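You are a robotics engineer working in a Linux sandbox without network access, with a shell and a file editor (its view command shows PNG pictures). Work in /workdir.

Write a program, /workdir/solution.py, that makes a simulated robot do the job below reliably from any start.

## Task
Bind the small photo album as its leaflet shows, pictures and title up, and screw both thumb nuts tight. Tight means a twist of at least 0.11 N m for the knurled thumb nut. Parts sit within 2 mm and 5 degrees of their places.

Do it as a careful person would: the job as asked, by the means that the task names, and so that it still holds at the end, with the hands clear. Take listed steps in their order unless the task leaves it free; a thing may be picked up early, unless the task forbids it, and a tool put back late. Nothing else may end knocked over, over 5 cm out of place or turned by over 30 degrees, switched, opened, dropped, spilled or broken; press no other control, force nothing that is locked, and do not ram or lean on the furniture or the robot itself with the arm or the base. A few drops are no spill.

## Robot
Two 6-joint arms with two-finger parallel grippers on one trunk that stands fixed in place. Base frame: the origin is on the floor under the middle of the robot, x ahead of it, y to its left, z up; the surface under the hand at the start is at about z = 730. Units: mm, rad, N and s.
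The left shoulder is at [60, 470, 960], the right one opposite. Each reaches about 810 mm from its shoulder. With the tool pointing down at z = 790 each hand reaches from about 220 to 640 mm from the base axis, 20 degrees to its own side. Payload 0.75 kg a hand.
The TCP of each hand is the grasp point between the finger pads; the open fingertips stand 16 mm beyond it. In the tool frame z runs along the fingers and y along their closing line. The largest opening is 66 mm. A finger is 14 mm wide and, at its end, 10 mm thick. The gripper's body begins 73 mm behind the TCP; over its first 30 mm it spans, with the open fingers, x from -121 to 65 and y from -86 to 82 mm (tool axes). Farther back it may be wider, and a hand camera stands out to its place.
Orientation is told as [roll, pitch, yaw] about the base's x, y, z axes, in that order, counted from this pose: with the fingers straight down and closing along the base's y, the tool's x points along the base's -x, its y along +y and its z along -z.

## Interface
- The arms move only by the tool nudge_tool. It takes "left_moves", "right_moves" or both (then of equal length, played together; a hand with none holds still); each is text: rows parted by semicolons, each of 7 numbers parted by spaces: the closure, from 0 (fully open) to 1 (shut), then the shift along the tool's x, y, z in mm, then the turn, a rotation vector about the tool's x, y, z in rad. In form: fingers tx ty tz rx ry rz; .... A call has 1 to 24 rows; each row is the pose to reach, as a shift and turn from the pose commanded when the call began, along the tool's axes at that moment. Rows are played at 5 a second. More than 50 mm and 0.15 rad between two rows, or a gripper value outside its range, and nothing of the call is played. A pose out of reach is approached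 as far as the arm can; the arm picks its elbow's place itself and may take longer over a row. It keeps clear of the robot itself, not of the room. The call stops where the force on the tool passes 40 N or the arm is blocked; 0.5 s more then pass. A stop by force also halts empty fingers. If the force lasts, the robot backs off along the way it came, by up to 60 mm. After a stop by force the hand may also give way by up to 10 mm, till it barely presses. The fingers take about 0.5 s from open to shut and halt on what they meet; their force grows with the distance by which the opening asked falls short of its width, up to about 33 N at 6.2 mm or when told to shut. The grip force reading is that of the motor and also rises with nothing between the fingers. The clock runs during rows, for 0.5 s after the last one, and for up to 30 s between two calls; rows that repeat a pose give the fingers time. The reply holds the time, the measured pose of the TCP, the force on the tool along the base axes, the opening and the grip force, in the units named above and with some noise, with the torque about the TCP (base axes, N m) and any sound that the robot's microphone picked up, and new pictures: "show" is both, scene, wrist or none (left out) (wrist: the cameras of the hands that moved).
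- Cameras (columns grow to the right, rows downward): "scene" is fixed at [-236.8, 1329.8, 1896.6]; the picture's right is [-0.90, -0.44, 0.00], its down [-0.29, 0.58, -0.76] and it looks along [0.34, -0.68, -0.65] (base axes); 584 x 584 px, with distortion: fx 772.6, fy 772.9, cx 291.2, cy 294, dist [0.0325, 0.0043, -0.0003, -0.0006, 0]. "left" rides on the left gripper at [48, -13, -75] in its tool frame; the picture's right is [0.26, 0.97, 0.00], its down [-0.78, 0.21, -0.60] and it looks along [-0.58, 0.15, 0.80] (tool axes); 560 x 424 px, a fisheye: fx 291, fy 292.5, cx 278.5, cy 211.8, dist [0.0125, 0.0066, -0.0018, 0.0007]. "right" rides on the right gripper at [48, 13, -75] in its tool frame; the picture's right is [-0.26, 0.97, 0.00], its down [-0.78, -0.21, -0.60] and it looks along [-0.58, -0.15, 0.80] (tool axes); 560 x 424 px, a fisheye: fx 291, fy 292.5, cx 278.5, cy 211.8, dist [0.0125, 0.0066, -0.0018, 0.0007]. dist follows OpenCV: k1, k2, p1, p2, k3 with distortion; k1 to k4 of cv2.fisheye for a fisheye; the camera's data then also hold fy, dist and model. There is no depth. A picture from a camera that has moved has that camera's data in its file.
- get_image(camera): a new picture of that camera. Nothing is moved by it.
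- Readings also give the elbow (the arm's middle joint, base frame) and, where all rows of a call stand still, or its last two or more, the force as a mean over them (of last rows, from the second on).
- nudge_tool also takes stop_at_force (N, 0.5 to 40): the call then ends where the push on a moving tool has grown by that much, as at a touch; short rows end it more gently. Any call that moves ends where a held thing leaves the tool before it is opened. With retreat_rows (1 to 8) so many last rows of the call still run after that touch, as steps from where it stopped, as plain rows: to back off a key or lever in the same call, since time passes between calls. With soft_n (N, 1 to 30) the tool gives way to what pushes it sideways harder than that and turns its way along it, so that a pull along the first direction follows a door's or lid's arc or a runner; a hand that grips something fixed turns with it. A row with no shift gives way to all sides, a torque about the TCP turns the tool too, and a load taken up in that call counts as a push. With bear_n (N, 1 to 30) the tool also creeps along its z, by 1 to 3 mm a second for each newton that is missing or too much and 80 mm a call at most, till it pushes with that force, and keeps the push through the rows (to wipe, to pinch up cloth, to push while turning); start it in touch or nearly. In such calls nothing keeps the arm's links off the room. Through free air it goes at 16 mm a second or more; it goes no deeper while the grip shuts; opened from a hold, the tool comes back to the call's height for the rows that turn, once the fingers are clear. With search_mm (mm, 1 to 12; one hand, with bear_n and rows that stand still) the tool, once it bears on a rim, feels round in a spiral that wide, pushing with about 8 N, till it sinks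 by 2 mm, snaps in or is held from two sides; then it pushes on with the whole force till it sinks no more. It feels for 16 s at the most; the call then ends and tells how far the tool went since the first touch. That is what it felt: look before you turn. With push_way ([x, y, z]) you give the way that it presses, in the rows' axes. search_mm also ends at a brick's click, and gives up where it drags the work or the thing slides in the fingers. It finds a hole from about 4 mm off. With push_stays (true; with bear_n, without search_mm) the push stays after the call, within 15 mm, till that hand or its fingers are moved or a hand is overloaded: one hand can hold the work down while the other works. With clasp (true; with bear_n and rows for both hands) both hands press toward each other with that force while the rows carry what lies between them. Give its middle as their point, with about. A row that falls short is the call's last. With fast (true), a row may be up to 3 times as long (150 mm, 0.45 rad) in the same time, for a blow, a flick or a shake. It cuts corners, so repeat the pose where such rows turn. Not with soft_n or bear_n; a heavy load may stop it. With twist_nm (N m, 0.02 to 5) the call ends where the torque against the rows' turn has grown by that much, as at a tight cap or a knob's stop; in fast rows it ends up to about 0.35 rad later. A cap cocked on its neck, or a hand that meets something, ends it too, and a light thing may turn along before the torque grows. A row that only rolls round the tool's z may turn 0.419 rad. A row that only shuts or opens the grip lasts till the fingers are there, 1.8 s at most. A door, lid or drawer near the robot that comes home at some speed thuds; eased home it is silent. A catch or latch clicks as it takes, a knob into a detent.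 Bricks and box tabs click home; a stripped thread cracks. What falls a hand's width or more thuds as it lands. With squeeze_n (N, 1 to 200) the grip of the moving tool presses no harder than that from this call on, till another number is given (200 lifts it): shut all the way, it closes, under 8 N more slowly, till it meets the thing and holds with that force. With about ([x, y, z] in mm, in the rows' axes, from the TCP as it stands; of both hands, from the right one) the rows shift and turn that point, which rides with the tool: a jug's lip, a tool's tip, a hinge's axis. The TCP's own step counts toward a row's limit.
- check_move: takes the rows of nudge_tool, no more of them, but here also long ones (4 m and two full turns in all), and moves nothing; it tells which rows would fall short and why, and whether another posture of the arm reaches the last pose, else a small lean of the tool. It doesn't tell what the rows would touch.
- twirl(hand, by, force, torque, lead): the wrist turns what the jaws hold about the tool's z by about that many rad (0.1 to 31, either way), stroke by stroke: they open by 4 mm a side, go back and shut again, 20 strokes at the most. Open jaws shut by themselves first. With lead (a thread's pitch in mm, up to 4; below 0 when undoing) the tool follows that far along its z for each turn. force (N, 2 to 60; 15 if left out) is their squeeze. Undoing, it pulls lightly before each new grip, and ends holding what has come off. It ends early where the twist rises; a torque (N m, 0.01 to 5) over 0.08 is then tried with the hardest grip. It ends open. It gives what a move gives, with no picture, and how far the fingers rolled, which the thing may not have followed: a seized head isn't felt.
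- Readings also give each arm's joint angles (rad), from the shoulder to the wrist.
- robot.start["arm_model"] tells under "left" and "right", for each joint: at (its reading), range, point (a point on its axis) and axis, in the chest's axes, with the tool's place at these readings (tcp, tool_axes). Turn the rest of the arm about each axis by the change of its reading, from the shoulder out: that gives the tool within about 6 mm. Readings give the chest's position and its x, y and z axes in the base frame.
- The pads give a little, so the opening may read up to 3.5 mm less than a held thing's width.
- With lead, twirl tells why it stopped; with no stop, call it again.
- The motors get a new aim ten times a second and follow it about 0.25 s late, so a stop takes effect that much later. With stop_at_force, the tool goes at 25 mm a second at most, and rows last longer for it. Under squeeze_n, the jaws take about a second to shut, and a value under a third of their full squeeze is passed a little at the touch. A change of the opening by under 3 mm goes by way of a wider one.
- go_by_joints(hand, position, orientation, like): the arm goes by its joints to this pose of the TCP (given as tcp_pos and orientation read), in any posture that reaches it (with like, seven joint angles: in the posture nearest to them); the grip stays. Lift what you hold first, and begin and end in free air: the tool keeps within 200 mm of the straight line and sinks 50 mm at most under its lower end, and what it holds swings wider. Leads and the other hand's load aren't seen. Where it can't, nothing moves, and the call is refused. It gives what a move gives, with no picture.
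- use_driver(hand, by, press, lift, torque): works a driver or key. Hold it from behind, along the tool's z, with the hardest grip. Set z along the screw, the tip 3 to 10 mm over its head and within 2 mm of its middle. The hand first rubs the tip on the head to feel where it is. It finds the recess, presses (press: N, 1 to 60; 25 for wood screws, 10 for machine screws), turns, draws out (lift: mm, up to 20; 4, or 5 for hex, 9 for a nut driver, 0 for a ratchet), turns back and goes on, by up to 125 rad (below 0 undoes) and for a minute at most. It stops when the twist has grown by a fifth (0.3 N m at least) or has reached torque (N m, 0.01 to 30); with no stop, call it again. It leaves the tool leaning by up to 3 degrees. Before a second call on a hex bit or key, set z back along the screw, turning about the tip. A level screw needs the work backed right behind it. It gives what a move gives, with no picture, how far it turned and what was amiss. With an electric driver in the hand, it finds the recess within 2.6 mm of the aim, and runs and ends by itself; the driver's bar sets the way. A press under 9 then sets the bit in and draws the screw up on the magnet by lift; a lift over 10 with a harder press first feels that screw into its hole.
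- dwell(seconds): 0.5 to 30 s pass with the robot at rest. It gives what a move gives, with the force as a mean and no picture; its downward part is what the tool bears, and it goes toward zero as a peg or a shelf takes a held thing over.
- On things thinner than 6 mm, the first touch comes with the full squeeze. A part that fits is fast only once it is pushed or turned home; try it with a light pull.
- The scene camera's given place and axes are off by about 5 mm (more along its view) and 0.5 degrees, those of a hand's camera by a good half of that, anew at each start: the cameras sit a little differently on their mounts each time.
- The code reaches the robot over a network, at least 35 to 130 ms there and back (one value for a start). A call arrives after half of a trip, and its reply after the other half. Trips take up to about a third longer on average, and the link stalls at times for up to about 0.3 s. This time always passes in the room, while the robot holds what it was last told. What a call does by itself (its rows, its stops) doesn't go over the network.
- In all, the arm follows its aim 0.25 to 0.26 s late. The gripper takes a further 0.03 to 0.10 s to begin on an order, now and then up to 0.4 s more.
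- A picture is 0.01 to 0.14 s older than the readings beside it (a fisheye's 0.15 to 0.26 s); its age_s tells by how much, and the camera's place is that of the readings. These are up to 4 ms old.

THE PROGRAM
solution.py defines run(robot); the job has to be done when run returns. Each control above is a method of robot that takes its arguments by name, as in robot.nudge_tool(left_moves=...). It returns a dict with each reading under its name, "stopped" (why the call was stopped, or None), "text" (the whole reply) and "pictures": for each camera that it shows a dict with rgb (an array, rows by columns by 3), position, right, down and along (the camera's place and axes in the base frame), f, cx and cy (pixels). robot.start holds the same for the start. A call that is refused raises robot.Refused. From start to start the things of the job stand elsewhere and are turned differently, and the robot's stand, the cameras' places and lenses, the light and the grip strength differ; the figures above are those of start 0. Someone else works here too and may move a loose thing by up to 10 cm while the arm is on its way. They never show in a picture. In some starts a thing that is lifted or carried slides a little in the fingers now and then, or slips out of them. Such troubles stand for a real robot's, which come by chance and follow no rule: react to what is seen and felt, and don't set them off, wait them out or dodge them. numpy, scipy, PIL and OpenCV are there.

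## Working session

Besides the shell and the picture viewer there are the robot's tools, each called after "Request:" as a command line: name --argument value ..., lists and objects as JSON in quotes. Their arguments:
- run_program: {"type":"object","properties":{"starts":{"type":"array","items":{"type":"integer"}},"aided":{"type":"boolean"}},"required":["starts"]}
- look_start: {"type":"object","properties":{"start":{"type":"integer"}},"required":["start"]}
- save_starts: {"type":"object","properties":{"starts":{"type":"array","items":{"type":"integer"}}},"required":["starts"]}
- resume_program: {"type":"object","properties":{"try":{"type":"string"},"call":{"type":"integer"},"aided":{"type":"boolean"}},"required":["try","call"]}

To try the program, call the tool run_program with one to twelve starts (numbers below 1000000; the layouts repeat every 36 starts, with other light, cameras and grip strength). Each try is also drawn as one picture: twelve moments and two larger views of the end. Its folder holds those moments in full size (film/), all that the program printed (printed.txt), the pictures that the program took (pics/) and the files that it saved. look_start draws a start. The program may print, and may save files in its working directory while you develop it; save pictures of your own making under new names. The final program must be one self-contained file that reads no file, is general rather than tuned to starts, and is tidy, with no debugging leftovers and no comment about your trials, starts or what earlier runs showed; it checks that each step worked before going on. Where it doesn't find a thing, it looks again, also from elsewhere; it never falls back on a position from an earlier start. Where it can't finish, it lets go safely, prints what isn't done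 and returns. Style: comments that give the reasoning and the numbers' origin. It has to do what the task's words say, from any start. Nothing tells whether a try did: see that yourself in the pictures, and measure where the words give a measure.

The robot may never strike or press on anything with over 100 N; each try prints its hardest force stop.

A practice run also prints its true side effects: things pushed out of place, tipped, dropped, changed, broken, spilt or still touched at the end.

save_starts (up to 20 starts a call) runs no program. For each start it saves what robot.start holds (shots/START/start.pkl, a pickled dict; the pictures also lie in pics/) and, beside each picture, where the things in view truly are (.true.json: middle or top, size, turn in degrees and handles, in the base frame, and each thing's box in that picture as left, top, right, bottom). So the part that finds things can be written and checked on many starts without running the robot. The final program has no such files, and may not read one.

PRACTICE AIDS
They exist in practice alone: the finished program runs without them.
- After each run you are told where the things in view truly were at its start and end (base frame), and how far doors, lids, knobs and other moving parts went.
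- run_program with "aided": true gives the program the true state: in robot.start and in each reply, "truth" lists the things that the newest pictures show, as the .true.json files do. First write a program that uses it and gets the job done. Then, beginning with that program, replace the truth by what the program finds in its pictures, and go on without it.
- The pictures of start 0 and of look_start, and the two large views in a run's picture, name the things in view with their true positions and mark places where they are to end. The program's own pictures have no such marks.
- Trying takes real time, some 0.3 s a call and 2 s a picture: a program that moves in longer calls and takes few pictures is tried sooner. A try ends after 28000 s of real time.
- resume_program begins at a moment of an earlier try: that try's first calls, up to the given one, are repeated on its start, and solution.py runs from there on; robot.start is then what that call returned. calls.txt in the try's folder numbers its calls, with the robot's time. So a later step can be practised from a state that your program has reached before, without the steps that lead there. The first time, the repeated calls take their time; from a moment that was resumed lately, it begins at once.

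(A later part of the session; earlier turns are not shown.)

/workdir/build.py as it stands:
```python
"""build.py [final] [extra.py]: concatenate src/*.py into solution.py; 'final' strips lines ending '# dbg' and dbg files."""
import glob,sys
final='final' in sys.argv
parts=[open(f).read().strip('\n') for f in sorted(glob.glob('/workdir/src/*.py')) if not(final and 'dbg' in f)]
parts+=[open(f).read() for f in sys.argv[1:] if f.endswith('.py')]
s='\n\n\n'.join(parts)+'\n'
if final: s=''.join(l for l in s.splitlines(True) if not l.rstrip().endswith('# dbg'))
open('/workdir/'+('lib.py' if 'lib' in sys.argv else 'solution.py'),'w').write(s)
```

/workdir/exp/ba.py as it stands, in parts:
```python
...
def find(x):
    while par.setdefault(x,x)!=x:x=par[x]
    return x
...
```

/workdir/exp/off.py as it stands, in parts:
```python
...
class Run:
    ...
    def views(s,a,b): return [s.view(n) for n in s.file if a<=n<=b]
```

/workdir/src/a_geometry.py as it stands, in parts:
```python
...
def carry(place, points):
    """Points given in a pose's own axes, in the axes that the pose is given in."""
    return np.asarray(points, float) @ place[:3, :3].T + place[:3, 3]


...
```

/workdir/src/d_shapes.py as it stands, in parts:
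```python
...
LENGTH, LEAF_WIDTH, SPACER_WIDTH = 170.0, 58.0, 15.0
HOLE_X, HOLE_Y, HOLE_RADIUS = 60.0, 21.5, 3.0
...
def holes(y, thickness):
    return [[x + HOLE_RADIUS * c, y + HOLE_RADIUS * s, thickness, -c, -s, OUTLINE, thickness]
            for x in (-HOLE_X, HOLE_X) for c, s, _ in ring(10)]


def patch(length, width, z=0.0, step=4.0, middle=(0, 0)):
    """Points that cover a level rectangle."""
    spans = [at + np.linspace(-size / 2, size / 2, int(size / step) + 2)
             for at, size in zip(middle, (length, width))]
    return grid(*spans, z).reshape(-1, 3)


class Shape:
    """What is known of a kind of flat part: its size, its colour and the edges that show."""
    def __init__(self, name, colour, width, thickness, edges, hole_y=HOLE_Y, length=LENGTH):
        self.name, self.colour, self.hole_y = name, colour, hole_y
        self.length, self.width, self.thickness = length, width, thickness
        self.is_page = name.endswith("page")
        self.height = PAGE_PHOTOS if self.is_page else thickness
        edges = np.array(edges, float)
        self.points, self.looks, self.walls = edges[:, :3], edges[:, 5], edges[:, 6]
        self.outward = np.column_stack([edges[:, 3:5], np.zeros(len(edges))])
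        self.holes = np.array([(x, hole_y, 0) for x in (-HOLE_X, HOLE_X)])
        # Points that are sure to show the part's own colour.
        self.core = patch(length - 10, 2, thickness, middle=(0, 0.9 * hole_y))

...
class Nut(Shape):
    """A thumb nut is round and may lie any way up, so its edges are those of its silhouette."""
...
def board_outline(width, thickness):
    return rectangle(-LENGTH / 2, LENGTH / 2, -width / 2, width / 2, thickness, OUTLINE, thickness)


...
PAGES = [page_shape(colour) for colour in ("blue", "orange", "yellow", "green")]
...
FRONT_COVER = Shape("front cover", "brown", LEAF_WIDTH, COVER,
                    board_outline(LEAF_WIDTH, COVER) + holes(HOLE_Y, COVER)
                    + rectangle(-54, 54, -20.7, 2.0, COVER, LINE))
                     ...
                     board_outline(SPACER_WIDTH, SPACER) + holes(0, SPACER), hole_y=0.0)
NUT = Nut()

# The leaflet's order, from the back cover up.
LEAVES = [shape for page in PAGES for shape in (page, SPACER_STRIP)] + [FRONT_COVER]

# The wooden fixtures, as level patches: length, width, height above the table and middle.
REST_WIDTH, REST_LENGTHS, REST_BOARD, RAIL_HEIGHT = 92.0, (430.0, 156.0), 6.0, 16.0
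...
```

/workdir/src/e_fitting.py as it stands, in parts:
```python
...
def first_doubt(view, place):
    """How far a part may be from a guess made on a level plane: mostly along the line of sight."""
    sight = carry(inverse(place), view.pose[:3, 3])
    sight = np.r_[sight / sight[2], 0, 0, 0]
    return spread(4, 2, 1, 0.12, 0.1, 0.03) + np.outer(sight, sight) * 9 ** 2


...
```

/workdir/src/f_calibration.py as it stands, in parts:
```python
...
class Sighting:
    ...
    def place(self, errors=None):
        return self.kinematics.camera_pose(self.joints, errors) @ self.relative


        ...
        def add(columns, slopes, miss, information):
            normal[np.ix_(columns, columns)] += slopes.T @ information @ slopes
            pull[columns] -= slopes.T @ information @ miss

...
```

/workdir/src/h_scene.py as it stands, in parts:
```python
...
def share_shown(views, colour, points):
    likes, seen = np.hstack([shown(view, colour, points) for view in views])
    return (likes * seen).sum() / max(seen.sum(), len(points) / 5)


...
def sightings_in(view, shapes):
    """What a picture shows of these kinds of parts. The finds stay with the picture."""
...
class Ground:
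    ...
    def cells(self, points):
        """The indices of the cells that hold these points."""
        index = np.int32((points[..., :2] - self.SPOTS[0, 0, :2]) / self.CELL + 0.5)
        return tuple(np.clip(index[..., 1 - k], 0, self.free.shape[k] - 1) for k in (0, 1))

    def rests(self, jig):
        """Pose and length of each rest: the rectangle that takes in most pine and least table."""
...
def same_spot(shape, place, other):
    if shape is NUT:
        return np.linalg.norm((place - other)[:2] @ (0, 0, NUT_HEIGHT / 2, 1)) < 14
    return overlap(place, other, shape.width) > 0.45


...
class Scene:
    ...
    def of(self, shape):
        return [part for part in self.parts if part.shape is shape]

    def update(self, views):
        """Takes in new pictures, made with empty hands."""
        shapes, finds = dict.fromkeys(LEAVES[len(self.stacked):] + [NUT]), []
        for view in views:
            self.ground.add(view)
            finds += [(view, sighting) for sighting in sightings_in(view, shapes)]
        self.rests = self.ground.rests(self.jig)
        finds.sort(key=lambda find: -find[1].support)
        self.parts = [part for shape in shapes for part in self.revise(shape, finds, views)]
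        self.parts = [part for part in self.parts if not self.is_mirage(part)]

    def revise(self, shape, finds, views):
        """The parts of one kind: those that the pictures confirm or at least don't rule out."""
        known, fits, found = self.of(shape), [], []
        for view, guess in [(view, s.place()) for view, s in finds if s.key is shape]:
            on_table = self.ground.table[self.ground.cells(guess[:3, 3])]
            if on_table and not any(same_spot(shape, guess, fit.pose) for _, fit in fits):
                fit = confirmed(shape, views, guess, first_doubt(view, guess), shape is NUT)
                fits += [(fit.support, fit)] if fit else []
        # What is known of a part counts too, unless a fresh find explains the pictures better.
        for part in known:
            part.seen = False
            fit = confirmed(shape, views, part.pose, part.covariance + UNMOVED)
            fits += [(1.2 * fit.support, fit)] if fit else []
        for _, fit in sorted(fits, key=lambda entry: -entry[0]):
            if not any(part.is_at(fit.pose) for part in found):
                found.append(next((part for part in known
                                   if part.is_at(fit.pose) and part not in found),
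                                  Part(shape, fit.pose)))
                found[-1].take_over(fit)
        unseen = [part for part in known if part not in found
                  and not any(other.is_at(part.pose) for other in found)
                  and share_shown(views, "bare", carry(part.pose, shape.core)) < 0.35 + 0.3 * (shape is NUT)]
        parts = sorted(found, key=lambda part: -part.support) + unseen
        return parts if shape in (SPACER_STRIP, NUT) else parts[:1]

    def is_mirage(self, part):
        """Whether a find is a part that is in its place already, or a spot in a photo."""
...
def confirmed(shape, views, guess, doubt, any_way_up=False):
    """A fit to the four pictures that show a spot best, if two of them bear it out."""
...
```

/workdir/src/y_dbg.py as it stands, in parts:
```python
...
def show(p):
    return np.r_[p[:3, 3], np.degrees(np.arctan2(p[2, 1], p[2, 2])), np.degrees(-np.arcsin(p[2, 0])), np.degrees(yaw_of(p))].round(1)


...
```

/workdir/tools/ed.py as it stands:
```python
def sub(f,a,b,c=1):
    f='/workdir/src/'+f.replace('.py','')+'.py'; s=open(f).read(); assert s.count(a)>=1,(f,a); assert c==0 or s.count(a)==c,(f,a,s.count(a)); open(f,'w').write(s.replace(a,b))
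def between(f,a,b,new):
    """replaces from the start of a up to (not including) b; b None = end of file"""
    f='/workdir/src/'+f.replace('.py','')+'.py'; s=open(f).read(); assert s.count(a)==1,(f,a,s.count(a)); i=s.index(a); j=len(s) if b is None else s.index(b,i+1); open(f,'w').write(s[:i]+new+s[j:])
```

```bash
cd /workdir
PYTHONPATH=tools python - <<'EOF'
from ed import *
sub('d_shapes','''        self.is_page = name.endswith("page")
''','''        self.is_page, self.is_blank = name.endswith("page"), name.endswith("face down")
''')
sub('d_shapes','''NUT = Nut()
''','''NUT = Nut()
# A leaf that has slipped from the fingers may land face down, and then shows a plain board.
BLANKS = {leaf: Shape(leaf.name + " face down", leaf.colour, LEAF_WIDTH, leaf.thickness,
                      board_outline(LEAF_WIDTH, leaf.thickness) + holes(HOLE_Y, leaf.thickness))
          for leaf in [*PAGES, FRONT_COVER]}
''')
between('h_scene','    def update(self, views):','        # What is known of a part counts','''    def update(self, views):
        """Takes in new pictures, made with empty hands."""
        shapes, due = dict.fromkeys(LEAVES[len(self.stacked):] + [NUT]), self.next_shape
        for view in views:
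            self.ground.add(view)
            sightings_in(view, shapes)
        self.rests = self.ground.rests(self.jig)
        parts = [part for shape in shapes for part in self.revise(shape, views)]
        if due in BLANKS and not any(part.shape is due and part.seen for part in parts):
            if blanks := self.revise(BLANKS[due], views):
                parts = blanks + [part for part in parts if part.shape is not due]
        self.parts = parts
        self.parts = [part for part in parts if not self.is_mirage(part)]

    def revise(self, shape, views):
        """The parts of one kind: those that the pictures confirm or at least don't rule out."""
        known, fits, found = self.of(shape), [], []
        finds = [(view, sighting) for view in views for sighting in sightings_in(view, [shape])]
        for view, sighting in sorted(finds, key=lambda find: -find[1].support):
            guess = sighting.place()
            on_table = self.ground.table[self.ground.cells(guess[:3, 3])]
            if on_table and not any(same_spot(shape, guess, fit.pose) for _, fit in fits):
                fit = confirmed(shape, views, guess, first_doubt(view, guess), shape is NUT)
                fits += [(fit.support, fit)] if fit else []
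''')
EOF
python build.py lib; cd exp; cat > t9.py <<'EOF'
from off import *
np.set_printoptions(precision=2)
def look(run,a,b):
    R=Run(run); V=R.views(a,b); sc=R.scene
    for v in V: sc.ground.add(v)
    for leaf,bl in BLANKS.items():
        for p in sc.revise(bl,V):
            area=patch(150,24,bl.thickness,3,(0,-9))
            area2=patch(150,24,bl.thickness,3,(0,9))
            print(run,bl.name,show(p.pose),'n%d'%p.support,'own %.2f %.2f'%(share_shown(p.views,bl.colour,carry(p.pose,area)),share_shown(p.views,bl.colour,carry(p.pose,area2))))
look('026_start15',77,81)
look('026_start15',82,122)
look('026_start15',123,165)
for k in (0,1,4,5,6,7,12,13): look('026_start%d'%k,1,45)
EOF
python t9.py
```

```text
026_start15 blue page face down [ 500.   189.6  749.6   -0.3    0.2 -144. ] n259 own 0.99 0.99
026_start15 yellow page face down [492.4 340.9 741.9   2.1   5.3  28.3] n250 own 0.12 0.50
026_start15 front cover face down [340.1  52.5 745.2   0.4   1.1 -89.8] n106 own 0.98 0.89
026_start15 blue page face down [ 499.4  190.4  750.6   -1.     0.2 -143.9] n309 own 0.99 0.99
026_start15 yellow page face down [491.3 341.7 741.4   9.3   5.2  28.2] n329 own 0.02 0.57
026_start15 green page face down [563.6 -32.4 744.    1.1   0.2   6.8] n377 own 0.30 0.52
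026_start15 front cover face down [340.5  51.8 745.4   1.6   0.6 -89.8] n378 own 0.99 0.96
026_start15 blue page face down [ 499.2  190.2  750.    -0.7    0.1 -143.8] n342 own 0.99 0.99
026_start15 yellow page face down [491.6 341.7 737.3  12.9   4.7  28.3] n311 own 0.06 0.48
026_start15 green page face down [563.1 -32.7 744.2   1.   -0.    6.8] n365 own 0.27 0.53
026_start15 front cover face down [340.7  52.3 744.5   1.    0.5 -89.7] n370 own 0.99 0.92
026_start0 blue page face down [274.5 322.3 746.7  -4.   -0.5 104.9] n386 own 0.04 0.58
026_start0 yellow page face down [ 494.2  205.5  745.7    0.4   -0.4 -178. ] n340 own 0.14 0.49
026_start0 green page face down [478.6   0.4 745.3  -0.    0.4  -0.7] n421 own 0.31 0.50
026_start0 front cover face down [282.7 102.4 744.    1.3   0.1 -89. ] n371 own 0.99 0.97
026_start1 blue page face down [562.9 215.1 739.6  12.1   2.9  89. ] n243 own 0.09 0.68
026_start1 yellow page face down [288.6 287.9 741.9  -0.1   8.9  94.2] n250 own 0.20 0.47
026_start1 green page face down [ 558.6 -189.5  735.1    2.1   -3.1   -4. ] n263 own 0.27 0.52
026_start1 front cover face down [528.1   0.3 745.6   1.8  -0.1 178.4] n350 own 0.53 0.86
026_start4 blue page face down [302.3 263.9 749.4   2.1   2.1 -72.5] n296 own 0.05 0.59
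026_start4 yellow page face down [462.3 158.2 748.1  -0.7   2.5 -30.4] n306 own 0.14 0.47
026_start4 green page face down [461.9 -86.2 746.2   1.3  -0.9   5.3] n276 own 0.29 0.53
026_start4 front cover face down [519.4  13.  745.6   0.4   0.5   0.5] n331 own 0.50 0.85
026_start5 blue page face down [283.2 266.6 729.5   2.7  -0.3 176.7] n324 own 0.03 0.57
026_start5 orange page face down [361.5 -88.1 740.4   1.6  -1.1  12.4] n372 own 0.05 0.49
026_start5 yellow page face down [ 294.   448.2  744.    12.6   -6.8 -141.2] n280 own 0.07 0.57
026_start5 green page face down [484.5  13.6 742.    1.1   0.8  -4.5] n382 own 0.27 0.52
026_start5 front cover face down [492.9 102.5 743.5   0.7   1.2  -4.7] n382 own 0.52 0.86
026_start6 blue page face down [466.4  52.  744.6  -0.    9.4 178.7] n416 own 0.07 0.60
026_start6 yellow page face down [358.8 322.5 748.2   1.8   0.1  62.9] n377 own 0.14 0.50
026_start6 green page face down [ 526.9 -111.3  743.2    1.6    0.6    1.9] n277 own 0.29 0.49
026_start6 front cover face down [331.7  -1.2 744.2   1.6   0.9 -89.7] n334 own 0.99 0.97
026_start7 blue page face down [293.  289.  745.2  -0.3  -0.5  74. ] n403 own 0.02 0.54
026_start7 orange page face down [469.1 -73.1 745.1   0.1   0.   -0.6] n366 own 0.02 0.47
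026_start7 yellow page face down [416.7 365.9 740.8  24.    5.3 100. ] n296 own 0.03 0.58
026_start7 green page face down [470.4  16.1 745.2   1.    0.3  -0.5] n367 own 0.28 0.52
026_start7 front cover face down [534.3 153.6 742.5 -21.9   1.1 -87.2] n378 own 0.37 0.77
026_start12 blue page face down [411.2 331.7 743.1  -1.    6.3  76.6] n343 own 0.09 0.66
026_start12 yellow page face down [584.4 249.  742.5   6.7   1.7 124.1] n329 own 0.42 0.10
026_start12 green page face down [ 560.6 -101.3  746.    -0.3   -0.    -7.1] n384 own 0.30 0.49
026_start12 front cover face down [384.4  -4.9 744.2   1.5   0.6 -90.3] n353 own 0.99 0.97
026_start13 blue page face down [391.9 180.3 749.6  -6.7  -0.5 -83.8] n285 own 0.58 0.02
026_start13 orange page face down [ 545.2 -230.   740.9   16.6    0.2   -2.9] n231 own 0.09 0.58
026_start13 yellow page face down [281.6 160.1 749.2  -1.    0.3  97.1] n329 own 0.10 0.47
026_start13 green page face down [ 549.3 -142.4  748.4    0.5   -0.2   -3. ] n317 own 0.29 0.54
026_start13 front cover face down [559.7 158.9 749.    3.2  -0.1 127.8] n328 own 0.51 0.84
```

```bash
cd /workdir; wc -l src/*.py; ls runs | tail -15
```

```text
    85 src/a_geometry.py
   123 src/b_kinematics.py
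   189 src/c_camera.py
   147 src/d_shapes.py
   236 src/e_fitting.py
    67 src/f_calibration.py
   230 src/g_arm.py
   341 src/h_scene.py
   318 src/i_planning.py
   103 src/j_survey.py
   425 src/k_job.py
   110 src/y_dbg.py
  2374 total
023_start7
024_start7
025_start24
026_start0
026_start1
026_start12
026_start13
026_start14
026_start15
026_start4
026_start5
026_start6
026_start7
026_start8
026_start9
```

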